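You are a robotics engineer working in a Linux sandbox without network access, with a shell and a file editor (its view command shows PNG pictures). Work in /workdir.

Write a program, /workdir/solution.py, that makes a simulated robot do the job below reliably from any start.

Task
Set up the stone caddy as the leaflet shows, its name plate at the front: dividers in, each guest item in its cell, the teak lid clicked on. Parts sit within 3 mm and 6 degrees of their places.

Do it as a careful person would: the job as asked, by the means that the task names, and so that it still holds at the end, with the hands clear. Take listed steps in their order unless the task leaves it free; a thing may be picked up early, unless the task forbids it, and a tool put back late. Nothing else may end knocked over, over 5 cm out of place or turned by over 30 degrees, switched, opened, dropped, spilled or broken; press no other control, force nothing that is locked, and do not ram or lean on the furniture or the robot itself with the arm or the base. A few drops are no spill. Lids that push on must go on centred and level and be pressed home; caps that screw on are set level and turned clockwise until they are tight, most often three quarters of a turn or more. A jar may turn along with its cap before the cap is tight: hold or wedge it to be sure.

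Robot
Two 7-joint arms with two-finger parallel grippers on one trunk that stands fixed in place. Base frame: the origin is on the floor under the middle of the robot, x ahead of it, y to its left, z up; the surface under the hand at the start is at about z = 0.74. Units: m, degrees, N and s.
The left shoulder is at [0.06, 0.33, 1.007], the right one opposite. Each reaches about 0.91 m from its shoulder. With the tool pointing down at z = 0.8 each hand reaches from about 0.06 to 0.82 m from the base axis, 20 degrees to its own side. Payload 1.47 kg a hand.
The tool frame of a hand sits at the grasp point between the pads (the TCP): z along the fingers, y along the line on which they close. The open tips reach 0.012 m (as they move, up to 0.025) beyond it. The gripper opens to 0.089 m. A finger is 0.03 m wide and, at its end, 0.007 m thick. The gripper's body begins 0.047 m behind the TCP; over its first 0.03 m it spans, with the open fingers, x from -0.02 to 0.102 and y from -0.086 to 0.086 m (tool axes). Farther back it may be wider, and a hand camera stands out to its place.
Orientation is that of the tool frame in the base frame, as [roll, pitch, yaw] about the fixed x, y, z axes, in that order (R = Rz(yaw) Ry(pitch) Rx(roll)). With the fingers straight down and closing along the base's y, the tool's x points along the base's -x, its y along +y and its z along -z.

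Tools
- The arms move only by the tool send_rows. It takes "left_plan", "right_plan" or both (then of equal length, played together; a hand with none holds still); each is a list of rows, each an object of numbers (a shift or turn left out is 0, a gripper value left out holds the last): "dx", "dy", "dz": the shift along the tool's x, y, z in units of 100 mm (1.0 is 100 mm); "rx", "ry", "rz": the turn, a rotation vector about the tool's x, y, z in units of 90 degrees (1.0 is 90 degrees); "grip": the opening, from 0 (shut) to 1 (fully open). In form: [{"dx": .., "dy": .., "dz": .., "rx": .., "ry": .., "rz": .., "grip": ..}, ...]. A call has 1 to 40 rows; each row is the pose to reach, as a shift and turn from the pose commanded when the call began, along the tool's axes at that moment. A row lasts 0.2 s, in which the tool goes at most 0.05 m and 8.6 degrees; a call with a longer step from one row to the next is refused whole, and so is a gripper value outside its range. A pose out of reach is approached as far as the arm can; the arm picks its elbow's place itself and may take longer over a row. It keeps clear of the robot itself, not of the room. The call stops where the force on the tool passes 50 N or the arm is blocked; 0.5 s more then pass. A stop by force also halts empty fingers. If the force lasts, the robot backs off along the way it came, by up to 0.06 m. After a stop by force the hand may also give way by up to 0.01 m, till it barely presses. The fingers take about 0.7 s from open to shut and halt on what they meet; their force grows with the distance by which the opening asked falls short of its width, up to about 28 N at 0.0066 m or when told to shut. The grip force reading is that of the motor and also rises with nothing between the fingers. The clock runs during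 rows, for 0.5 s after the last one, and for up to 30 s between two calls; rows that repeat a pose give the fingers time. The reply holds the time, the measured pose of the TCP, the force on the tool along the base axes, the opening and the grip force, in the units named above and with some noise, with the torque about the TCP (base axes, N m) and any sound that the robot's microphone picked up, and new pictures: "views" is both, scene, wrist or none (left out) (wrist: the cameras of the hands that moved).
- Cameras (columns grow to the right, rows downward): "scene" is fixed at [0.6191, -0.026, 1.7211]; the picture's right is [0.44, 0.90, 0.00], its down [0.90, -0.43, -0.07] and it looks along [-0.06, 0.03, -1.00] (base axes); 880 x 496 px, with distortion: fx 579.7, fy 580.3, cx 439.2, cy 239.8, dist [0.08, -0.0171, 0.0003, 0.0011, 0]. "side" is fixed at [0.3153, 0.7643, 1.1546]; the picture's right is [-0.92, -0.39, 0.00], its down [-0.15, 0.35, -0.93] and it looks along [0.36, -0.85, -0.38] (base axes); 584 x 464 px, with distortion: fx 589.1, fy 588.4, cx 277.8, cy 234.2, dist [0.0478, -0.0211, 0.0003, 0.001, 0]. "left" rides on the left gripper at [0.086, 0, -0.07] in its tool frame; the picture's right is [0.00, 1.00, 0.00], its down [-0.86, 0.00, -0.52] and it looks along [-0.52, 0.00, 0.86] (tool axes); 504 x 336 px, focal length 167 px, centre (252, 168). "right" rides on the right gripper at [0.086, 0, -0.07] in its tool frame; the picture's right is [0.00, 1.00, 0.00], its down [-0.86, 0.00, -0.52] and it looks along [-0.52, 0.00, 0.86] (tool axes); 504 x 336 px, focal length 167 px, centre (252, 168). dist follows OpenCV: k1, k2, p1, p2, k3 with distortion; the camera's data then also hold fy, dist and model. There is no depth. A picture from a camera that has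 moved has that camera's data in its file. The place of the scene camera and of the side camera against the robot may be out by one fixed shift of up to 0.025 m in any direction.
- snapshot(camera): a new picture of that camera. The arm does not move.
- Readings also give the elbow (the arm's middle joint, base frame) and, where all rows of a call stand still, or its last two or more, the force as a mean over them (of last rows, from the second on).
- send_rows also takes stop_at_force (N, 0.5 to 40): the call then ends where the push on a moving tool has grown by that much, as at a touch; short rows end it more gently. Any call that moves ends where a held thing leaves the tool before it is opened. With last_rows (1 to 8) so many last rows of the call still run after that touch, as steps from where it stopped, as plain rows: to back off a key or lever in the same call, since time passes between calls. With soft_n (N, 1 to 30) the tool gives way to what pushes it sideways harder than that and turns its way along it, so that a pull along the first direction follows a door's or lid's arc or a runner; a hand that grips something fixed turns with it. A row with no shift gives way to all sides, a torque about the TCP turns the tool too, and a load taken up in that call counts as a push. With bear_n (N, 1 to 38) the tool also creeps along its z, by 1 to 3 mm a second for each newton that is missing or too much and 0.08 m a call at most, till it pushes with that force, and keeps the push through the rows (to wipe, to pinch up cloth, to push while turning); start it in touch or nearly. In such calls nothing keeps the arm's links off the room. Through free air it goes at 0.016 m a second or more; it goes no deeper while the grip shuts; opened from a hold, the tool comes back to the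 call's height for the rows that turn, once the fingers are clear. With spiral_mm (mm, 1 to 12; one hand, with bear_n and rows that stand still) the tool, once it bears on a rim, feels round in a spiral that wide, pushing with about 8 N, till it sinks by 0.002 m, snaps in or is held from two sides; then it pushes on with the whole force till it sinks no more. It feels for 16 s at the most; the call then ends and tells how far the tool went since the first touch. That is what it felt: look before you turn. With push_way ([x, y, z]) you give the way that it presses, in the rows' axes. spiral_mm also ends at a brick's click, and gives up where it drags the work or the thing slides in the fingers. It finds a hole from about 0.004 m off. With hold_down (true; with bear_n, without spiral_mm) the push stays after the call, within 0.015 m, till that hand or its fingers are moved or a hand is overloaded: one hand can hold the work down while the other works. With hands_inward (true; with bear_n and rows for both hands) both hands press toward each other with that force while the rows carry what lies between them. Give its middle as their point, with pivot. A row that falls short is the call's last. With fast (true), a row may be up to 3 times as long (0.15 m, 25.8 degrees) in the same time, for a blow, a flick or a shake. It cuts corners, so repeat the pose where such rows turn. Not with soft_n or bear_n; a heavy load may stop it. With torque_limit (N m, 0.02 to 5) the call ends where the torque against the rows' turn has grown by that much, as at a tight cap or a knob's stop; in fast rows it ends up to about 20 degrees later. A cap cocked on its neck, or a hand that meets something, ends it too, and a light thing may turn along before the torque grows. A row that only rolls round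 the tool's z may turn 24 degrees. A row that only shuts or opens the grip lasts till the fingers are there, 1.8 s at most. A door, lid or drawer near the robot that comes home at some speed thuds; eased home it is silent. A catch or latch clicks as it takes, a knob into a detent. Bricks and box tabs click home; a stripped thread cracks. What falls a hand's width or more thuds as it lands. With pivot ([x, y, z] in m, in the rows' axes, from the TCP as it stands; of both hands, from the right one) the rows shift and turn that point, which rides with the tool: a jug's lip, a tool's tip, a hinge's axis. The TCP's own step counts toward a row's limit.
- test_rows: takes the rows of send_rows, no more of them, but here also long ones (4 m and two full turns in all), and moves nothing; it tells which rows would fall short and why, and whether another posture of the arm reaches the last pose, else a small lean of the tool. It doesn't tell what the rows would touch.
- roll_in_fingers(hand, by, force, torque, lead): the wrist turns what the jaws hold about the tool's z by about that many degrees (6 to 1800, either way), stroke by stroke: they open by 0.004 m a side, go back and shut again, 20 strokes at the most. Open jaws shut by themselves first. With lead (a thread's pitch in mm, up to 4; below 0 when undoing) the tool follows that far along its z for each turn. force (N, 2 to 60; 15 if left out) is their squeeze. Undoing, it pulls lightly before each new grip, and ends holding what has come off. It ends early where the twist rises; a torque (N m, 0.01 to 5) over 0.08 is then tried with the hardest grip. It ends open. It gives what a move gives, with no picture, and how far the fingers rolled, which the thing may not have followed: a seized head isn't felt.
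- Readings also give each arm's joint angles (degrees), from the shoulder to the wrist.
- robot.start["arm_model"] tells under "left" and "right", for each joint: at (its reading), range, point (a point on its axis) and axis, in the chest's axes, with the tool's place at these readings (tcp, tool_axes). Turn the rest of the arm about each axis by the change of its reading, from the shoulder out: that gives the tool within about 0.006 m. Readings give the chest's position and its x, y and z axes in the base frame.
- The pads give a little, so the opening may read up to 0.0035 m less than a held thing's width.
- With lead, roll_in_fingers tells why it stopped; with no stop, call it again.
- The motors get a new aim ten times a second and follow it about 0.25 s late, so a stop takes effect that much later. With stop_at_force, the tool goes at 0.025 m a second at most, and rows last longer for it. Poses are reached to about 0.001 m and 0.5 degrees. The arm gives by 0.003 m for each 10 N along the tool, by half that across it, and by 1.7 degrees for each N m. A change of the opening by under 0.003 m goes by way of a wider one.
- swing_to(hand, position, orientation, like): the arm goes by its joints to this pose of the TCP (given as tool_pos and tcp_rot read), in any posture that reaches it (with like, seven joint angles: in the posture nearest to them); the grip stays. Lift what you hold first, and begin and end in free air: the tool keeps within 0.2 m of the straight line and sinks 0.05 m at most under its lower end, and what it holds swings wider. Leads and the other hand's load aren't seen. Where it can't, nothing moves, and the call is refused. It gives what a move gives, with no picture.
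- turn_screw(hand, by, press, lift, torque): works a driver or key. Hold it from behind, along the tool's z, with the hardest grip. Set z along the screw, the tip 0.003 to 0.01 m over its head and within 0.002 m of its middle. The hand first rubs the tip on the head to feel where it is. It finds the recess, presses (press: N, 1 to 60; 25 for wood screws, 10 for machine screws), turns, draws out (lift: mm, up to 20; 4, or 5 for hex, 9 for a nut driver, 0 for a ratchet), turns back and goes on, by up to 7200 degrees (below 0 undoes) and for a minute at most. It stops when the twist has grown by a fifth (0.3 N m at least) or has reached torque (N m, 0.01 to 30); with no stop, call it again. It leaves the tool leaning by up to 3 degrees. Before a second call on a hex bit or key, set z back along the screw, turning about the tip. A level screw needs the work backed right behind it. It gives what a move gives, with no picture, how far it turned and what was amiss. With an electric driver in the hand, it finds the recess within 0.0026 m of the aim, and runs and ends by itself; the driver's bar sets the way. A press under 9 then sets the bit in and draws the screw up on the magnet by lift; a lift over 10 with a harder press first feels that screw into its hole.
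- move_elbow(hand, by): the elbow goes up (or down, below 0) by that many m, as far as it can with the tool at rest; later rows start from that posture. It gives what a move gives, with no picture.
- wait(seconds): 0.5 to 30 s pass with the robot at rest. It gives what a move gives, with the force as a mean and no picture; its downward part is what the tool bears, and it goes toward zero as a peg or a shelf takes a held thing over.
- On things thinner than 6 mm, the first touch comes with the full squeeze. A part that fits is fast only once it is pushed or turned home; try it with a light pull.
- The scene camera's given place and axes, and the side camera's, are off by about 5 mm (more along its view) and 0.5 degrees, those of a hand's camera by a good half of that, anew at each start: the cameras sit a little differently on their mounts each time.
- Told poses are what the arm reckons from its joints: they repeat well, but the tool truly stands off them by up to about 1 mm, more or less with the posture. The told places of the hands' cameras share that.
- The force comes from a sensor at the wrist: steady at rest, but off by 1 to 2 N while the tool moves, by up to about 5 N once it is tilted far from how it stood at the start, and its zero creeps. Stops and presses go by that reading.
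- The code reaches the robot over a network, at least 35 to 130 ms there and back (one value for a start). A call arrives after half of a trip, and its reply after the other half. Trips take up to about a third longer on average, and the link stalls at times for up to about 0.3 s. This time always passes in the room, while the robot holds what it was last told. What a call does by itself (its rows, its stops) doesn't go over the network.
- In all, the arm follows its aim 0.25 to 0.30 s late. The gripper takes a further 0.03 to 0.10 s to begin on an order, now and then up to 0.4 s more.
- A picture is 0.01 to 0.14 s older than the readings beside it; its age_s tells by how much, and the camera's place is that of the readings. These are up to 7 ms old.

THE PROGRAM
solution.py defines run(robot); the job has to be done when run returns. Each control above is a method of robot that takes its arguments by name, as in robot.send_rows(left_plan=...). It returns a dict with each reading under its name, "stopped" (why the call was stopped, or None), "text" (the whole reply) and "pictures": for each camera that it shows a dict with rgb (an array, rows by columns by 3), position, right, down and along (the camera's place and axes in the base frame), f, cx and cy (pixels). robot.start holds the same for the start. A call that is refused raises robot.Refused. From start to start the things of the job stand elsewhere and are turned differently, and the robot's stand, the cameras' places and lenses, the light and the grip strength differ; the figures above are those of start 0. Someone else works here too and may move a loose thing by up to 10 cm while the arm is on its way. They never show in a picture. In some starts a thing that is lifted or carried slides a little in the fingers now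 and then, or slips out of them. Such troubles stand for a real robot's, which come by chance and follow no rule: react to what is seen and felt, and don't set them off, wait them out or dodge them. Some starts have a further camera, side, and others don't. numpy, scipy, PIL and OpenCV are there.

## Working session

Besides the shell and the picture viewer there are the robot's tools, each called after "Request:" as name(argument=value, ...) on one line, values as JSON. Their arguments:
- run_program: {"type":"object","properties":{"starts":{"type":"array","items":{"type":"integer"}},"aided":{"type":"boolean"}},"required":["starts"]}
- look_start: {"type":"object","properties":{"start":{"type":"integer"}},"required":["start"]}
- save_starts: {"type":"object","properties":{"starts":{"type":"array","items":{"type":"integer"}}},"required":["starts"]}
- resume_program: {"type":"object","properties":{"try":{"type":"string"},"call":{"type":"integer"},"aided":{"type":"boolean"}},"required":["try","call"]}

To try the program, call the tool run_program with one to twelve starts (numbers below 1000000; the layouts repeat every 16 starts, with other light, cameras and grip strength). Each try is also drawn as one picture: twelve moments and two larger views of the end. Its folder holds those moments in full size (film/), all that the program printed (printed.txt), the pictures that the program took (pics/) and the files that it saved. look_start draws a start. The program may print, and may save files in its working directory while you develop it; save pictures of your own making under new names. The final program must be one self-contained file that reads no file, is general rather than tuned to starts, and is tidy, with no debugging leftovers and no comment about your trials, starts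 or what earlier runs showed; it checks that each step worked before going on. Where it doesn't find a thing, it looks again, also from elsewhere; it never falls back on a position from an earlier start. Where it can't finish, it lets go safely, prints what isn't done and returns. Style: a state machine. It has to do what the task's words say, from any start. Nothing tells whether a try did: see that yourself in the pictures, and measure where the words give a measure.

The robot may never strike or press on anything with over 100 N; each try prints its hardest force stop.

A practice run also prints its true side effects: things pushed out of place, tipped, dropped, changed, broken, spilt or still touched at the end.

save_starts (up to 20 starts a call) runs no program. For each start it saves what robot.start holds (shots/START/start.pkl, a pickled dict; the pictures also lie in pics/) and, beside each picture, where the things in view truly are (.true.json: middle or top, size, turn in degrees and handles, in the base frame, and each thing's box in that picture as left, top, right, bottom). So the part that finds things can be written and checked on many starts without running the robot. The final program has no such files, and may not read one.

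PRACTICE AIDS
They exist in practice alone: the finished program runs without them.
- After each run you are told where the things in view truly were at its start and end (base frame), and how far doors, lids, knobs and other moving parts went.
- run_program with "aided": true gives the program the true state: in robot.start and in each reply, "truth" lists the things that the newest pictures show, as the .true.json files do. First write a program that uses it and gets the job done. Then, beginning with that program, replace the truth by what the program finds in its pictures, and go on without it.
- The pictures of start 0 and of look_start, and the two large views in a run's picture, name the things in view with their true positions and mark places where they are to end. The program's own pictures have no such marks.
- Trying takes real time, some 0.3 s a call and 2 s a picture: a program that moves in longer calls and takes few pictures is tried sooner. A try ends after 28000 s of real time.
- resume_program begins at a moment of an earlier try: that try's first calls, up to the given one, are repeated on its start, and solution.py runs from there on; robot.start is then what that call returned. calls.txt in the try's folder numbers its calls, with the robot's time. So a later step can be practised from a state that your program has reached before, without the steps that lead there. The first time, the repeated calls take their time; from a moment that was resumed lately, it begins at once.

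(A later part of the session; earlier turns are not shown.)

```bash
cd /workdir; cat src/a_head.py src/b_geometry.py src/b_gripper.py src/c_parts.py
```

```text
"""Sets up the amenity caddy as its leaflet shows.

The caddy is slid to a place within reach, its name plate toward the robot. Then the long
divider, the two short ones, the three bottles, the two boxes and the jar go in, and the teak
lid is clicked onto the jar. A state machine drives the work; each step is checked by sight
and touch before the next begins.

Things are found by their colours in the fixed camera, and measured by fitting the edges of
their shapes in the hand cameras. Units: metres, degrees and newtons, in the base frame.
A pose is a 4 x 4 matrix. A thing's own frame stands on the middle of its foot, z up.
"""
import collections
import contextlib
import itertools

import cv2
import numpy as np
from scipy.spatial.transform import Rotation



class Setback(Exception):
    """A step didn't work out."""

# ---------------------------------------------------------------------------------------------
# Geometry
# ---------------------------------------------------------------------------------------------

def wrap(angle, period=360.0):
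    return (angle + period / 2) % period - period / 2


def shift(x=0.0, y=0.0, z=0.0):
    pose = np.eye(4)
    pose[:3, 3] = x, y, z
    return pose


def turn(axis, angle):
    pose = np.eye(4)
    i, j = {'x': (1, 2), 'y': (2, 0), 'z': (0, 1)}[axis]
    c, s = np.cos(np.radians(angle)), np.sin(np.radians(angle))
    pose[i, i], pose[i, j], pose[j, i], pose[j, j] = c, -s, s, c
    return pose


def standing(x, y, z, yaw=0.0):
    return shift(x, y, z) @ turn('z', yaw)


def twist(vector):
    """The pose for a shift and a rotation vector (radians)."""
    pose = shift(*vector[:3])
    pose[:3, :3] = Rotation.from_rotvec(vector[3:]).as_matrix()
    return pose


def untwist(pose):
    return np.r_[pose[:3, 3], Rotation.from_matrix(pose[:3, :3]).as_rotvec()]


def inverse(pose):
    out = np.eye(4)
    out[:3, :3] = pose[:3, :3].T
    out[:3, 3] = -pose[:3, :3].T @ pose[:3, 3]
    return out


def apply(pose, points):
    return np.asarray(points) @ pose[:3, :3].T + pose[:3, 3]


def bearing(vector):
    return np.degrees(np.arctan2(vector[1], vector[0]))


def yaw_of(pose):
    return bearing(pose[:, 0])


def lean_of(pose):
    """The angle between the pose's z and straight up."""
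    return np.degrees(np.arccos(np.clip(pose[2, 2], -1, 1)))


def length(vector):
    return float(np.linalg.norm(vector))


def unit(vectors):
    return vectors / np.maximum(np.linalg.norm(vectors, axis=-1, keepdims=True), 1e-12)


class Block:
    """A box along the axes of its thing."""

    def __init__(self, x, y, z):
        self.low, self.high = np.sort([x, y, z], axis=1).T
        self.corners = np.array(list(itertools.product(*zip(self.low, self.high))))

    def distance(self, points):
        out = np.maximum(self.low - points, points - self.high)
        return np.linalg.norm(np.maximum(out, 0), axis=-1) + np.minimum(out.max(-1), 0)

    def skin(self, step):
        lines = [np.linspace(a, b, int(np.ceil((b - a) / step)) + 1)
                 for a, b in zip(self.low, self.high)]
        points = np.stack(np.meshgrid(*lines), axis=-1).reshape(-1, 3)
        return points[self.distance(points) > -1e-9]

    def crosses(self, starts, ways, grow):
        """Which of the stretches from starts to starts + ways pass through it."""
        ways = np.where(np.abs(ways) < 1e-12, 1e-12, ways)
        a, b = (self.low - grow - starts) / ways, (self.high + grow - starts) / ways
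        return np.maximum(np.minimum(a, b).max(-1), 0) < np.minimum(np.maximum(a, b).min(-1), 1)


class Drum:
    """A cylinder round the z axis of its thing."""

    def __init__(self, radius, foot, top):
        self.radius, self.foot, self.top = radius, foot, top
        around = np.linspace(0, 2 * np.pi, 20, endpoint=False)
        self.corners = np.array([(radius * np.cos(a), radius * np.sin(a), z)
                                 for z in (foot, top) for a in around])

    def distance(self, points):
        across = np.hypot(points[..., 0], points[..., 1]) - self.radius
        along = np.maximum(self.foot - points[..., 2], points[..., 2] - self.top)
        return (np.hypot(np.maximum(across, 0), np.maximum(along, 0))
                + np.minimum(np.maximum(across, along), 0))

    def skin(self, step):
        heights = np.linspace(self.foot, self.top, int(np.ceil((self.top - self.foot) / step)) + 1)
        return np.vstack([self.corners[:20] * (1, 1, 0) + (0, 0, z) for z in heights])

    def crosses(self, starts, ways, grow):
        a = np.maximum((ways[:, :2] ** 2).sum(1), 1e-14)
        b = (starts[:, :2] * ways[:, :2]).sum(1)
        square = b * b - a * ((starts[:, :2] ** 2).sum(1) - (self.radius + grow) ** 2)
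        root = np.sqrt(np.maximum(square, 0))
        rise = np.where(np.abs(ways[:, 2]) < 1e-12, 1e-12, ways[:, 2])
        c, d = (self.foot - grow - starts[:, 2]) / rise, (self.top + grow - starts[:, 2]) / rise
        enter = np.maximum(np.maximum((-b - root) / a, np.minimum(c, d)), 0)
        leave = np.minimum(np.minimum((-b + root) / a, np.maximum(c, d)), 1)
        return (square > 0) & (enter < leave)


class Shape:
    """Convex solids, and the edges by which a camera can measure them."""

    STEP = 0.002

    def __init__(self, *solids):
        self.solids = list(solids)
        self.corners = np.vstack([solid.corners for solid in solids])
        self.low, self.high = self.corners.min(0), self.corners.max(0)
        self.middle = (self.low + self.high) / 2
        self.skin = np.vstack([solid.skin(0.012) for solid in solids])
        self.limbs = []
        self.wire = np.zeros((0, 4, 3))     # point, tangent and the normals of the two faces

    def add_line(self, start, end, first, second, gaps=()):
        start, end = np.array(start, float), np.array(end, float)
        size = length(end - start)
        along = np.linspace(0.0012, size - 0.0012, max(2, round(size / self.STEP)))
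        for gap in gaps:
            along = along[np.abs(along - size / 2 - gap) > 0.005]
        way = (end - start) / size
        self.wire = np.vstack([self.wire, [(start + way * s, way, first, second) for s in along]])
        return self

    def add_block_edges(self, block, gaps=None):
        """All twelve edges; gaps tells, by the side's z (1 or -1), where notches cut along x."""
        axes, ends = np.eye(3), {-1: block.low, 1: block.high}
        for way, (j, k) in enumerate(((2, 1), (2, 0), (0, 1))):
            for side_j, side_k in itertools.product((-1, 1), repeat=2):
                start = block.low.copy()
                start[j], start[k] = ends[side_j][j], ends[side_k][k]
                end = start.copy()
                end[way] = block.high[way]
                cuts = (gaps or {}).get(side_j, ()) if way == 0 else ()
                self.add_line(start, end, axes[j] * side_j, axes[k] * side_k, cuts)
        return self

    def add_ring(self, radius, z, facing):
        around = np.linspace(0, 2 * np.pi, round(2 * np.pi * radius / self.STEP), endpoint=False)
        out = np.c_[np.cos(around), np.sin(around), 0 * around]
        ring = [(o * radius + (0, 0, z), (-o[1], o[0], 0), (0, 0, facing), o) for o in out]
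        self.wire = np.vstack([self.wire, ring])
        return self

    def add_limbs(self, *drums):
        self.limbs += drums
        return self

    def distance(self, points):
        return np.min([solid.distance(points) for solid in self.solids], axis=0)

    def crosses(self, starts, ways, grow=0.0):
        return np.any([solid.crosses(starts, ways, grow) for solid in self.solids], axis=0)

    def edges(self, eye):
        """The edge points that show from eye, with tangents, the way off the thing, and
        whether each lies on its outline."""
        points, tangents, first, second = self.wire.transpose(1, 0, 2)
        sight = unit(eye - points)
        a, b = (first * sight).sum(1), (second * sight).sum(1)
        sliver = ((a > 0) & (a < 0.06)) | ((b > 0) & (b < 0.06))
        shown = ((a > 0) | (b > 0)) & ~sliver
        crease = (a > 0) & (b > 0)
        outward = np.where(crease[:, None], second - first, first + second)
        parts = [(points[shown], tangents[shown], outward[shown], crease[shown])]
        for drum in self.limbs:
            if np.hypot(*eye[:2]) > drum.radius * 1.2:
                spread = np.arccos(drum.radius / np.hypot(*eye[:2]))
                z = np.arange(drum.foot + 0.002, drum.top - 0.001, self.STEP)[:, None] * (0, 0, 1)
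                for angle in np.arctan2(eye[1], eye[0]) + np.array([-spread, spread]):
                    out = np.array([np.cos(angle), np.sin(angle), 0])
                    parts.append((z + out * drum.radius, 0 * z + (0, 0, 1), 0 * z + out,
                                  np.zeros(len(z), bool)))
        points, tangents, outward, crease = (np.concatenate(part) for part in zip(*parts))
        outside = points + np.where(crease[:, None], 0, unit(outward) * 0.0008)
        free = ~self.crosses(outside + unit(eye - points) * 0.001, eye - points)
        outline = ~crease & ~self.crosses(outside, points - eye)
        return points[free], tangents[free], outward[free], outline[free]



# ---------------------------------------------------------------------------------------------
# The gripper
# ---------------------------------------------------------------------------------------------

DOWN = turn('x', 180)
FULL_GAP = 0.0889
CAMERA_MOUNT = (0.086, 0.0, -0.07)


def tip_reach(gap):
    """How far the finger tips reach beyond the TCP; they swing forward as they shut."""
    return np.sqrt(0.055 ** 2 - (gap / 2 - 0.009) ** 2) - 0.0299


def finger_blocks(gap):
    tip, blocks = tip_reach(gap), []
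    for s in (-1, 1):
        inner = s * gap / 2
        blocks += [Block((-0.016, 0.016), (inner, inner + s * 0.007), (tip - 0.040, tip)),
                   Block((-0.016, 0.016), (inner, inner + s * 0.013), (tip - 0.045, tip - 0.017)),
                   Block((-0.020, 0.020), (inner, inner + s * 0.020), (tip - 0.056, tip - 0.037)),
                   Block((-0.020, 0.020), (inner, inner + s * 0.036), (tip - 0.075, tip - 0.050)),
                   Block((-0.020, 0.020), (s * 0.01, inner + s * 0.042), (-0.09, tip - 0.066))]
    return blocks


def gripper_points(gap):
    """Points on the skin of the fingers, the gripper's body, its camera and the wrist."""
    blocks = finger_blocks(gap)
    bulk = [Block((-0.022, 0.022), (-0.05, 0.05), (-0.08, -0.047)),
            Block((0.02, 0.106), (-0.025, 0.025), (-0.16, -0.058)),
            Drum(0.045, -0.16, -0.075), Drum(0.06, -0.32, -0.16)]
    return np.vstack([block.skin(0.008) for block in blocks[:4] + blocks[5:9]]
                     + [solid.skin(0.02) for solid in blocks[4::5] + bulk])


class Grasp:
    """A way to hold a part: where on it the finger tips are, its width there, and how the tool
    is turned, all in the part's frame. A gentle grasp squeezes with about 10 N, which dents no
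    carton. By a grasp that stands, the part can be stood on the table."""

    def __init__(self, tips, width, gentle=False, way=DOWN):
        self.tips, self.width, self.gentle = np.array(tips, float), width, gentle
        self.shut = max(width - (0.0032 if gentle else 0.008), 0)
        self.pose = shift(*tips) @ way @ shift(z=-tip_reach(width))
        self.slant = lean_of(way @ DOWN)
        self.stands = self.slant < 50

    def slanted(self, slant):
        """The same, with the tool leaning from the part's axis and the fingers above its foot."""
        way, lean = DOWN @ turn('y', slant), abs(np.sin(np.radians(slant)))
        tips = self.tips + way[:3, 2] * 0.005 * lean
        lacking = 0.002 + 0.016 * lean - tips[2]
        if lacking > 0:
            tips += way[:3, 0] * lacking / way[2, 0]
        return Grasp(tips, self.width, self.gentle, way)

    def holds(self, gap):
        """Whether fingers that were told to shut on the part have it, by the gap that is left."""
        return (self.shut + self.width) / 2 < gap < self.width + 0.004

# ---------------------------------------------------------------------------------------------
# The parts
# ---------------------------------------------------------------------------------------------

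TABLE = 0.74
RIM, FLOOR, PITCH = 0.040, 0.014, 0.045     # the caddy's rim, its floor and its cells' spacing
CADDY_HALF, WALL = np.array([0.077, 0.0545]), 0.012
STAND_FLOOR, STAND_TOP, DIVIDER_HEIGHT = 0.006, 0.017, 0.040

# Colours as log(red / green), log(blue / green), measured against the table in the same picture:
# that of grey things, and from there each hue's range of directions and its least strength.
GREY = np.array([0.12, -0.095])
HUES = {'teal': (163, 215, 0.30), 'blue': (115, 158, 0.33), 'purple': (45, 100, 0.20),
        'pink': (-18, 35, 0.14), 'wood': (-63, -28, 0.13), 'yellow': (-95, -65, 0.28)}


def caddy_shape():
    """The name plate is on the side toward -y."""
    (a, b), (c, d) = CADDY_HALF, CADDY_HALF - WALL
    shape = Shape(Block((-a, a), (-b, b), (0, FLOOR)),
                  *(Block((-a, a), (s * d, s * b), (0, RIM)) for s in (-1, 1)),
                  *(Block((s * c, s * a), (-b, b), (0, RIM)) for s in (-1, 1)))
    up = (0, 0, 1)
    for s in (-1, 1):
        shape.add_line((-a, s * b, RIM), (a, s * b, RIM), up, (0, s, 0))
        shape.add_line((s * a, -b, RIM), (s * a, b, RIM), up, (s, 0, 0))
        shape.add_line((-c, s * d, RIM), (c, s * d, RIM), up, (0, -s, 0), (-PITCH / 2, PITCH / 2))
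        shape.add_line((s * c, -d, RIM), (s * c, d, RIM), up, (-s, 0, 0), (0,))
    return shape


def leaflet_shape():
    """The board, in a frame that leans with it: x along its foot, z up its face."""
    half, height = 0.2115, 0.303
    shape = Shape(Block((-half, half), (0, 0.005), (0, height)))
    shape.add_line((-half, 0, 0), (half, 0, 0), (0, -1, 0), (0, 0, -1))
    for s in (-1, 1):
        shape.add_line((s * half, 0, 0), (s * half, 0, 0.2), (0, -1, 0), (s, 0, 0))
    return shape


def carton_shape():
    block = Block((-0.0184, 0.0184), (-0.0184, 0.0184), (0, 0.058))
    return Shape(block).add_block_edges(block)


def bottle_shape():
    body, cap = Drum(0.018, 0, 0.068), Drum(0.0125, 0.079, 0.092)
    shape = Shape(body, Drum(0.014, 0.068, 0.075), Drum(0.010, 0.075, 0.079), cap)
    shape.add_ring(0.0175, 0, -1).add_ring(0.0125, 0.079, -1).add_ring(0.012, 0.092, 1)
    return shape.add_limbs(body, cap)


def jar_shape():
    body = Drum(0.018, 0, 0.0465)
    shape = Shape(body, Drum(0.014, 0.0465, 0.0535)).add_ring(0.0175, 0, -1)
    return shape.add_ring(0.018, 0.0465, 1).add_ring(0.0135, 0.0535, 1).add_limbs(body)


def lid_shape():
    drum = Drum(0.018, 0, 0.014)
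    return Shape(drum).add_ring(0.0178, 0, -1).add_ring(0.0178, 0.014, 1).add_limbs(drum)


class Thing:
    """Something on the table.

    colours: its main colour, then others that it shows; contents: those of what may be in it.
    rests: the ways it can lie on the table, by name and the usual one first, each as its pose
    over a spot and the turn after which it looks the same (0 if round). Where it lies in none of
    them, on or against something, its rest is 'astray'.
    """

    def __init__(self, name, shape, colours, rests, contents=()):
        self.name, self.shape, self.rests = name, shape, rests
        self.colours, self.contents = colours, contents
        self.top, self.period = shape.high[2], rests['upright'][1]
        self.pose, self.rest = None, 'upright'

    @property
    def middle(self):
        return apply(self.pose, self.shape.middle)


class Part(Thing):
    """Something that goes into the caddy.

    home: its pose there. entry: how far above that it first meets something. grasps: the ways to
    hold it; the first, its head, is the one by which it goes in. marks: pale spots that tell its
    top from its foot where its outline doesn't, each a point and the way that it faces.
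    """

    def __init__(self, name, shape, colours, rests, home, entry, grasps, marks=()):
        super().__init__(name, shape, colours, rests)
        self.home, self.entry, self.marks = home, entry, np.reshape(marks, (-1, 2, 3))
        self.grasps, self.head = grasps, grasps[0]
        self.is_divider = 'racked' in rests
        self.placed = self.held = False
        self.fell_near = None       # where it may have fallen, till that has been looked into

    def lose(self, place):
        """Notes that it has got away near this place."""
        self.pose, self.fell_near = None, np.array(place)
        self.placed = self.held = False

    def spins(self):
        """The turns about its own axis after which it is as it was."""
        return [turn('z', angle) for angle in range(0, 360, self.period or 15)]


def make_caddy():
    return Thing('caddy', caddy_shape(), ('grey',), {'upright': (np.eye(4), 180)}, (*HUES, 'dark'))


def make_leaflet():
    colours = ('grey', 'dark', *HUES)
    return Thing('leaflet', leaflet_shape(), colours, {'upright': (turn('x', -30), 360)})


def on_its_side(shape):
    return shift(0, shape.high[2] / 2, shape.high[1]) @ turn('x', 90)


def make_divider(name, size, notches, edge, home, entry, off_middle):
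    """The notches are in its upper edge (1) or its lower one (-1). Where it lies flat, it is
    taken from edge to edge, at one end."""
    block = Block((-size / 2, size / 2), (-0.0025, 0.0025), (0, DIVIDER_HEIGHT))
    shape, half = Shape(block).add_block_edges(block, {edge: notches}), DIVIDER_HEIGHT / 2
    rests = {'racked': (shift(z=STAND_FLOOR), 180), 'upright': (np.eye(4), 180),
             'fallen': (on_its_side(shape), 180)}
    grasps = [Grasp((off_middle, 0, 0.021), 0.005)]
    grasps += [Grasp((size / 2 - 0.015, -0.0017 * face, half), DIVIDER_HEIGHT,
                     way=turn('x', 90 * face) @ turn('z', spin))
               for face in (-1, 1) for spin in (0, 180)]
    marks = [((x, 0, half + edge * z), (0, face, 0))
             for x in notches for z in (0.006, 0.011, 0.016) for face in (-1, 1)]
    return Part(name, shape, ('wood',), rests, home, entry, grasps, marks)


def item_grasps(head, waist):
    slants = (0, 15, -15, 30, -30, 45, -45, 90, -90, 135, -135)
    return [head] + [waist.slanted(slant) for slant in slants]


def make_item(name, shape, colours, period, column, row, head, waist, marks=()):
    rests = {'upright': (np.eye(4), period), 'fallen': (on_its_side(shape), 180 if period else 360)}
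    home = shift(column * PITCH, row * PITCH / 2, FLOOR)
    return Part(name, shape, colours, rests, home, DIVIDER_HEIGHT, item_grasps(head, waist), marks)


def make_bottle(name, colour, column):
    return make_item(name, bottle_shape(), (colour, 'grey', 'dark'), 0, column, 1,
                     Grasp((0, 0, 0.080), 0.025), Grasp((0, 0, 0.042), 0.036))


def make_carton(name, colour, column):
    """Its marks are the line of print under its top."""
    marks = [apply(turn('z', side), [(0.0184, y, z), (1, 0, 0)]) for side in range(0, 360, 90)
             for y in np.linspace(-0.011, 0.011, 9) for z in (0.046, 0.048, 0.050)]
    return make_item(name, carton_shape(), (colour,), 90, column, -1,
                     Grasp((0, 0, 0.042), 0.0368, True), Grasp((0, 0, 0.026), 0.0368, True), marks)


def make_parts():
    """The parts in the leaflet's order. The back row is toward +y. A short divider is held
    beside its middle, where it crosses the long one."""
    crossings = (-PITCH / 2, PITCH / 2)
    shorts = [make_divider(which + ' short divider', 0.092, (0,), -1, standing(x, 0, FLOOR, 90),
                           DIVIDER_HEIGHT, -PITCH / 2)
              for which, x in zip(('first', 'second'), crossings)]
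    lid_grasps = item_grasps(Grasp((0, 0, 0.004), 0.036), Grasp((0, 0, 0.006), 0.036))
    return [make_divider('long divider', 0.137, crossings, 1, shift(z=FLOOR), RIM - FLOOR, 0),
            *shorts,
            make_bottle('shampoo', 'yellow', -1),
            make_bottle('body lotion', 'pink', 0),
            make_bottle('shower gel', 'teal', 1),
            make_carton('bath salts', 'purple', -1),
            make_carton('shower cap', 'blue', 1),
            make_item('cotton jar', jar_shape(), ('grey',), 0, 0, -1,
                      Grasp((0, 0, 0.0475), 0.0287), Grasp((0, 0, 0.022), 0.036)),
            Part('teak lid', lid_shape(), ('wood',), {'upright': (np.eye(4), 0)},
                 shift(z=0.0465), 0.007, lid_grasps)]
```

```bash
cd /workdir; cat src/d_vision.py src/e_search.py
```

```text
# ---------------------------------------------------------------------------------------------
# Vision
# ---------------------------------------------------------------------------------------------

def paint(mask, pixels):
    hull = cv2.convexHull(np.round(np.clip(pixels, -4e3, 4e3) * 8).astype(np.int32))
    cv2.fillConvexPoly(mask, hull, 1, shift=3)


def disc(radius):
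    return cv2.getStructuringElement(cv2.MORPH_ELLIPSE, (2 * radius + 1, 2 * radius + 1))


class View:
    """A picture, sorted by colour, with the camera that took it."""

    def __init__(self, camera, picture, fixes, tool=None, gap=None):
        self.camera, self.fixes, self.tool, self.gap = camera, fixes, tool, gap
        self.told = shift(*(picture['position'] if tool is None else apply(tool, CAMERA_MOUNT)))
        axes = np.column_stack([picture[key] for key in ('right', 'down', 'along')])
        self.told[:3, :3] = Rotation.from_matrix(axes).as_matrix()
        self.focal = np.array([picture['f'], picture.get('fy', picture['f'])])
        self.centre = np.array([picture['cx'], picture['cy']]) - 0.5
        self.dist = np.asarray(picture.get('dist', np.zeros(5)), float)
        self.rgb = np.asarray(picture['rgb'], np.float32)
        self.size = self.rgb.shape[:2]
        self.sort_colours()
        self.covered = self.own_hand() if tool is not None else np.zeros(self.size, bool)

    @property
    def pose(self):
        return self.told @ twist(self.fixes[self.camera])

    def sort_colours(self):
        logs = np.log(cv2.GaussianBlur(self.rgb, (0, 0), 0.8) + 4)
        sample = logs[::3, ::3].reshape(-1, 3)
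        sample = sample[sample[:, 1] > np.log(60)]
        blueness = sample[:, 2] - sample[:, 0]
        counts, steps = np.histogram(blueness, 90, (-0.3, 0.6))
        counts = np.convolve(counts, np.hanning(9), 'same')
        peaks = (counts >= np.roll(counts, 1)) & (counts >= np.roll(counts, -1))
        bluest = steps[np.flatnonzero(peaks & (counts > 0.15 * counts.max()))[-1]]
        table = sample[np.abs(blueness - bluest) < 0.04]
        self.light = logs[..., 1] - np.median(table[:, 1])
        tint = (logs[..., ::2] - logs[..., 1:2]) - np.median(table[:, ::2] - table[:, 1:2], axis=0)
        self.tint = tint - GREY.astype(np.float32)
        strength = np.linalg.norm(self.tint, axis=2)
        hue = np.degrees(np.arctan2(self.tint[..., 1], self.tint[..., 0]))
        self.masks = {name: ((hue - low) % 360 < high - low) & (strength > least)
                      for name, (low, high, least) in HUES.items()}
        coloured = np.any(list(self.masks.values()), axis=0)
        self.faint = {name: ((hue - low + 12) % 360 < high - low + 24) & (strength > 0.4 * least)
                      for name, (low, high, least) in HUES.items() if name != 'blue'}
        self.masks['table'] = ~coloured & (np.linalg.norm(tint, axis=2) < strength)
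        plain = ~coloured & ~self.masks['table']
        self.masks['grey'] = plain & (self.light > -0.62)
        self.masks['dark'] = ~coloured & (self.light < -0.62)

    def own_hand(self):
        """The pixels that the camera's own gripper may cover."""
        mask = np.zeros(self.size, np.uint8)
        mask[290:] = 1
        for block in finger_blocks(self.gap):
            paint(mask, self.project(apply(self.tool, block.corners)))
        return cv2.dilate(mask, disc(2)) > 0

    def project(self, points, pose=None):
        seen = apply(inverse(self.pose if pose is None else pose), points)
        flat = seen[..., :2] / np.maximum(seen[..., 2:], 0.005)
        if self.dist.any():
            k1, k2, p1, p2, k3 = self.dist
            x, y = flat[..., 0], flat[..., 1]
            r = np.minimum(x * x + y * y, 2.0)
            gain = 1 + r * (k1 + r * (k2 + r * k3))
            flat = np.stack([x * gain + 2 * p1 * x * y + p2 * (r + 2 * x * x),
                             y * gain + 2 * p2 * x * y + p1 * (r + 2 * y * y)], axis=-1)
        return flat * self.focal + self.centre

    def onto_level(self, pixels, z):
        """Where the rays of these pixels meet the height z."""
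        flat = ((np.reshape(pixels, (-1, 1, 2)) - self.centre) / self.focal).astype(float)
        flat = cv2.undistortPoints(flat, np.eye(3), self.dist)[:, 0]
        pose = self.pose
        rays = np.c_[flat, np.ones(len(flat))] @ pose[:3, :3].T
        return pose[:3, 3] + rays * ((z - pose[2, 3]) / np.minimum(rays[:, 2], -1e-3))[:, None]

    def silhouette(self, shape, pose, grow=0):
        """The pixels that the shape covers: a mask, and the window of the picture it fills."""
        pixels = self.project(apply(pose, shape.corners))
        low = np.clip(pixels.min(0) - grow - 1, 0, np.array(self.size[::-1]) - 1).astype(int)
        high = np.clip(pixels.max(0) + grow + 2, low + 1, self.size[::-1]).astype(int)
        mask = np.zeros((high - low)[::-1], np.uint8)
        for part in np.split(pixels - low, np.cumsum([len(s.corners) for s in shape.solids])[:-1]):
            paint(mask, part)
        if grow:
            mask = cv2.dilate(mask, disc(grow))
        return mask > 0, np.s_[low[1]:high[1], low[0]:high[0]]

    def inside(self, pixels, margin=3):
        return np.all((pixels > margin) & (pixels < np.array(self.size[::-1]) - 1 - margin), axis=-1)

    def open_to(self, pixels):
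        """Which of the pixels are in the picture, and not covered by the camera's own gripper."""
        return self.inside(pixels) & (self.sample(self.covered, pixels[None])[0] < 0.1)

    def sample(self, image, pixels):
        flat = pixels.reshape(len(pixels), -1, 2).astype(np.float32)
        out = cv2.remap(image.astype(np.float32, copy=False), flat, None, cv2.INTER_LINEAR,
                        borderMode=cv2.BORDER_REPLICATE)
        return out.reshape(pixels.shape[:-1] + image.shape[2:])


def find_edges(view, shape, pose, colours, hiders, reach):
    """Seeks each visible edge point of the shape within reach pixels of where it should show.

    Returns the points (in the thing's frame), the pixels where they were found, the edges'
    normals there, which of them lie on the outline, and the number of points that were sought.
    """
    camera = view.pose
    points, tangents, outward, outline = shape.edges(apply(inverse(pose), camera[:3, 3]))
    placed = apply(pose, points)
    pixels = view.project(placed, camera)
    along = view.project(apply(pose, points + tangents * 0.001), camera) - pixels
    keep = view.inside(pixels) & (np.linalg.norm(along, axis=1) > 0.12 * view.focal[0] * 0.001
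                                  / np.linalg.norm(placed - camera[:3, 3], axis=1))
    for other, its_pose in hiders:
        local = inverse(its_pose)
        starts = apply(local, placed)
        keep &= ~other.crosses(starts, apply(local, camera[:3, 3]) - starts, 0.0015)
    if keep.any():
        keep[keep] = view.sample(view.covered, pixels[keep, None])[:, 0] < 0.1
    if not keep.any():
        return np.zeros((0, 3)), np.zeros((0, 2)), np.zeros((0, 2)), np.zeros(0), 0
    points, outward, outline, pixels = points[keep], outward[keep], outline[keep], pixels[keep]
    along = unit(along[keep])
    normals = np.c_[-along[:, 1], along[:, 0]]
    off = view.project(apply(pose, points + outward * 0.001), camera) - pixels
    normals *= np.where((normals * off).sum(1) < 0, -1, 1)[:, None]

    steps = np.arange(-reach - 2, reach + 2.01, 0.5)
    grid = (pixels[:, None, None] + normals[:, None, None] * steps[:, None, None]
            + along[:, None, None] * np.array([-1.0, 0.0, 1.0])[:, None])
    profile = view.sample(view.rgb, grid).mean(2)
    slope = (profile[:, 5:-3] - profile[:, 3:-5])
    strength = np.linalg.norm(slope, axis=2)
    own = np.any([view.faint.get(c, view.masks[c]) for c in colours], axis=0)
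    if colours[0] == 'grey':
        own = view.masks['grey']
    own = view.sample(own, grid).mean(2)
    inner, outer = own[:, :-8], own[:, 8:]
    gate = inner * np.where(outline[:, None], 1 - 0.75 * outer, 1.0)
    if colours[0] == 'grey':
        gate = gate * np.where(slope.sum(2) < 0, 1.0, 0.4 * (1 - outer))
    peak = (strength >= np.roll(strength, 1, 1)) & (strength >= np.roll(strength, -1, 1))
    peak[:, [0, -1]] = False
    score = peak * gate * np.sqrt(strength) * np.exp(-0.5 * (steps[4:-4] / reach) ** 2)
    best, rows = np.clip(score.argmax(1), 1, score.shape[1] - 2), np.arange(len(score))
    before, at, after = (strength[rows, best + i] for i in (-1, 0, 1))
    where = steps[4:-4][best] + 0.25 * (before - after) / np.minimum(before - 2 * at + after, -1e-6)
    found = (score[rows, best] > 1.0) & (at > 7)
    pixels = pixels + normals * where[:, None]
    return points[found], pixels[found], normals[found], outline[found], len(points)


class Estimate:
    """A thing's pose as a fit may change it: by a twist about pivot, of the given spread
    (metres and degrees). With in_hand, pose and pivot count from the tool of each view.
    A seventh unknown takes up the pixels by which blur makes the thing look thicker."""

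    def __init__(self, shape, colours, pose, spread, pivot=None, in_hand=False):
        self.shape, self.colours, self.in_hand = shape, colours, in_hand
        self.start = pose
        self.pivot = shift(*apply(pose, shape.middle)) if pivot is None else pivot
        self.spread = np.r_[spread[:3], np.radians(spread[3:]), 0.4] + 1e-7
        self.change = np.zeros(7)
        self.matched = self.sought = 0

    @property
    def pose(self):
        return self.pivot @ twist(self.change[:6]) @ inverse(self.pivot) @ self.start

    @property
    def share(self):
        return self.matched / max(self.sought, 1)

    def frame(self, view):
        return view.tool if self.in_hand else np.eye(4)


def fit(sightings, hiders=(), reaches=(4, 3, 2, 1.5), camera_spread=None):
    """Fits estimates to the edges in views. sightings pairs each view with the estimates that
    it shows. With camera_spread, the mounting error of the views' camera is fitted too."""
    estimates = list(dict.fromkeys(e for _, shown in sightings for e in shown))
    fix = sightings[0][0].fixes[sightings[0][0].camera]
    spreads = np.concatenate([e.spread for e in estimates] + [np.full(6, 1e-7)])
    if camera_spread is not None:
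        spreads[-6:] = np.r_[camera_spread[:3], np.radians(camera_spread[3:])]
    for reach in reaches:
        matches = []
        for e in estimates:
            e.sought = 0
        for view, shown in sightings:
            for e in shown:
                others = [(o.shape, o.frame(view) @ o.pose) for o in shown if o is not e]
                *found, sought = find_edges(view, e.shape, e.frame(view) @ e.pose, e.colours,
                                            list(hiders) + others, reach)
                matches.append((view, e, *found))
                e.sought += sought
        for _ in range(4):
            state = np.concatenate([e.change for e in estimates] + [fix * (camera_spread is not None)])
            normal, pull = np.diag(spreads ** -2.0), -state / spreads ** 2
            for e in estimates:
                e.matched = 0
            for view, e, points, pixels, normals, outline in matches:
                camera, pivot = view.pose, e.frame(view) @ e.pivot
                placed = apply(e.frame(view) @ e.pose, points)
                miss = ((view.project(placed, camera) - pixels) * normals).sum(1) + e.change[6] * outline
                seen, scaled = apply(inverse(camera), placed), normals * view.focal
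                slope = np.c_[scaled, -(scaled * seen[:, :2]).sum(1) / seen[:, 2]] / seen[:, 2:]
                local = slope @ camera[:3, :3].T @ pivot[:3, :3]
                lever = apply(inverse(pivot), placed) - e.change[:3]
                rows, i = np.zeros((len(miss), len(spreads))), 7 * estimates.index(e)
                rows[:, i:i + 7] = np.c_[local, np.cross(lever, local), outline]
                rows[:, -6:] = -np.c_[slope, np.cross(seen, slope)]
                weight = 2.0 / (1 + (miss / (0.3 * reach)) ** 2) ** 2
                normal += rows.T @ (rows * weight[:, None])
                pull -= rows.T @ (weight * miss)
                e.matched += int((np.abs(miss) < 0.8).sum())
            step = np.linalg.solve(normal, pull)
            for i, e in enumerate(estimates):
                e.change = e.change + step[7 * i:7 * i + 7]
            if camera_spread is not None:
                fix += step[-6:]



CELL = 0.003
GROUND = np.stack(np.meshgrid(np.arange(0.2, 1.1, CELL), np.arange(-0.66, 0.66, CELL),
                              indexing='ij'), axis=-1)


def seen_from_above(view, image, z):
    """The image, laid onto the level z as a map over GROUND; 0 outside the picture."""
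    points = np.dstack([GROUND, np.full(GROUND.shape[:2], z)])
    pixels = view.project(points)
    ahead = apply(inverse(view.pose), points)[..., 2] > 0.02
    return view.sample(image, pixels) * (view.inside(pixels, 0) & ahead)


def find_leaflet(view, leaflet):
    """The leaflet stands where a band of its width is not table, with table before and beside."""
    board = ~view.masks['table'] & ~view.covered
    board = cv2.blur(board.astype(np.float32), (3, 3))
    half, lie = leaflet.shape.high[0], leaflet.rests['upright'][0]
    across, up = np.linspace(-half + 0.01, half - 0.01, 14), np.linspace(0.01, 0.09, 5)
    inside = ([(x, 0, 0.01) for x in across], [(s * (half - 0.01), 0, z) for z in up for s in (-1, 1)])
    outside = ([(x, -0.008, -0.008) for x in across], *([(s * (half + 0.012), 0, z) for z in up]
                                                        for s in (-1, 1)))
    spots = GROUND[GROUND[:, 0, 0] > 0.55][::2, ::2].reshape(-1, 2)
    spots = np.c_[spots, np.full(len(spots), TABLE)]
    spots = spots[np.abs(view.sample(cv2.blur(board, (15, 15)), view.project(spots)[None])[0] - 0.5) < 0.4]
    best = 0.0, None
    for yaw in range(-135, -44, 2):
        def cover(points):
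            pixels = view.project(spots[None] + apply(turn('z', yaw) @ lie, points)[:, None])
            return view.sample(board, pixels).mean(0)

        scores = np.min([cover(p) for p in inside], 0) - np.mean([cover(p) for p in outside], 0)
        if scores.max() > best[0]:
            best = scores.max(), standing(*spots[scores.argmax()], yaw) @ lie
    return best


class Search:
    """Looks for one thing in one view by its colours; others are things whose place is known."""

    def __init__(self, view, thing, others):
        self.view, self.thing = view, thing
        self.own = view.masks[thing.colours[0]] & ~view.covered
        self.weights = np.where(self.own, 1.0, -1.0).astype(np.float32)
        for colour in thing.colours[1:] + thing.contents:
            self.weights[view.masks[colour]] = 0.25
        self.blind = view.covered.copy()
        for other in others:
            mask, window = view.silhouette(other.shape, other.pose, 2)
            theirs = np.any([view.masks[colour][window] for colour in other.colours], axis=0)
            self.blind[window] |= mask & (theirs | (self.weights[window] < 0))
        self.own &= ~self.blind
        self.weights[self.blind] = 0

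    def overlap(self, pose):
        mask, window = self.view.silhouette(self.thing.shape, pose)
        return float(self.weights[window][mask].sum())

    def merit(self, pose):
        """Near 1 where the thing's colours fill its outline and don't spill over it; None
        where too little of it would show."""
        wide, window = self.view.silhouette(self.thing.shape, pose, 5)
        mask = cv2.erode(wide.astype(np.uint8), disc(5)) > 0
        ring = wide & ~(cv2.dilate(mask.astype(np.uint8), disc(1)) > 0) & ~self.blind[window]
        shown = mask & ~self.blind[window]
        if shown.sum() < max(15, 0.25 * mask.sum()):
            return None
        own = self.own[window]
        filled = (self.weights[window][shown] > 0).mean() * min(1, 4 * own[shown].mean())
        return float(filled - (own[ring].mean() if ring.any() else 0))

    def stencil(self, pose):
        """A filter for the map: the thing's footprint, less a ring round it."""
        corners = apply(pose, self.thing.shape.corners)[:, :2]
        half = int(np.abs(corners).max() / CELL) + 7
        mask = np.zeros((2 * half + 1,) * 2, np.uint8)
        paint(mask, corners[:, ::-1] / CELL + half)
        ring = cv2.dilate(mask, disc(6)) - cv2.dilate(mask, disc(1))
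        return (mask / mask.sum() - ring / ring.sum()).astype(np.float32)

    def anywhere(self):
        """The places where the thing may be, each with its merit, its pose and its rest."""
        found = []
        for rest, (lie, period) in self.thing.rests.items():
            corners = apply(lie, self.thing.shape.corners)
            chart = seen_from_above(self.view, self.own, TABLE + 0.6 * corners[:, 2].max())
            yaws = np.arange(0, min(max(period, 1), 180), 10 if np.ptp(corners) > 0.09 else 22.5)
            replies = np.array([cv2.filter2D(chart, -1, self.stencil(turn('z', yaw) @ lie))
                                for yaw in yaws])
            strongest = replies.max(0)
            for _ in range(3):
                cell = np.unravel_index(strongest.argmax(), strongest.shape)
                if strongest[cell] < max(0.12, 0.5 * replies.max()):
                    break
                strongest[np.linalg.norm(GROUND - GROUND[cell], axis=-1) < 0.03] = 0
                yaw = yaws[replies[(slice(None), *cell)].argmax()]
                for flip in (0, 180) if period == 360 else (0,):
                    pose = climb([self], standing(*GROUND[cell], TABLE, yaw + flip) @ lie, rest)
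                    found.append((self.merit(pose) or 0.0, pose, rest))
        return found


def freedom(thing, rest):
    """Which of the three shifts and three turns change the thing's look, as it rests so."""
    if rest == 'astray':
        return np.ones(6, bool)
    return np.array([1, 1, 0, 0, 0, thing.rests[rest][1]], bool)


def overlap(searches, pose):
    return sum(search.overlap(pose) for search in searches)


def climb(searches, pose, rest):
    """The pose nearby that covers the thing's colours best."""
    thing, stride, best = searches[0].thing, 0.008, overlap(searches, pose)
    while stride > 0.0007:
        middle = shift(*apply(pose, thing.shape.middle))
        sizes = np.repeat((stride, stride / length(thing.shape.high - thing.shape.middle)), 3)
        trials = [middle @ twist(sign * step) @ inverse(middle) @ pose
                  for step in np.diag(sizes)[freedom(thing, rest)] for sign in (1, -1)]
        scores = [overlap(searches, trial) for trial in trials]
        if max(scores) > best:
            best, pose = max(scores), trials[int(np.argmax(scores))]
        else:
            stride /= 2
    return pose


def measure(views, thing, pose, rest, hiders, reaches=(3, 2, 1.5)):
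    """Fits the thing to its edges in the views."""
    spread = np.where(freedom(thing, rest), np.repeat((0.004, 4), 3), (0, 0, 0.0003, 0, 0, 0))
    estimate = Estimate(thing.shape, thing.colours, pose, spread)
    fit([(view, [estimate]) for view in views], hiders, reaches)
    return estimate


def coloured_space(searches, spot):
    """The points near the spot that show the thing's colour in all the views."""
    near = np.arange(-0.09, 0.09, 0.004)
    lines = spot[0] + near, spot[1] + near, TABLE + np.arange(0.002, 0.15, 0.004)
    points = np.stack(np.meshgrid(*lines), axis=-1).reshape(len(near), -1, 3)
    votes = sum(search.view.sample(search.own, search.view.project(points)) for search in searches)
    return points[votes > max(votes.max() - 0.5, 1.5)]


def first_guesses(part, middle):
    """Poses to start from, for each way in which the part may rest with its middle about there."""
    guesses = {rest: [standing(*middle[:2], TABLE, yaw) @ lie for yaw in range(0, period or 1, 15)]
               for rest, (lie, period) in part.rests.items()}
    guesses['astray'] = [standing(*middle, yaw) @ turn('x', tilt) @ turn('z', spin)
                         @ shift(*-part.shape.middle)
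                         for yaw in range(0, 360, 30) for tilt in range(15, 180, 25)
                         for spin in range(0, part.period or 1, 45)]
    return guesses


def right_way_up(views, part, pose):
    """The pose, or the same turned over, whichever has the part's marks paler."""
    def depth_of_colour(trial):
        points, ways = apply(trial, part.marks[:, 0]), part.marks[:, 1] @ trial[:3, :3].T
        depths, weights = [], []
        for view in views:
            pixels, facing = view.project(points), (unit(view.pose[:3, 3] - points) * ways).sum(1)
            depths.append(np.linalg.norm(view.sample(view.tint, pixels[None])[0], axis=1))
            weights.append(np.maximum(facing - 0.2, 1e-6) ** 2 * (view.open_to(pixels) + 1e-6))
        log('   marks', np.average(depths, weights=weights))
        return np.average(depths, weights=weights)

    if not len(part.marks):
        return pose
    return min(pose, pose @ shift(z=part.top) @ turn('y', 180), key=depth_of_colour)
```

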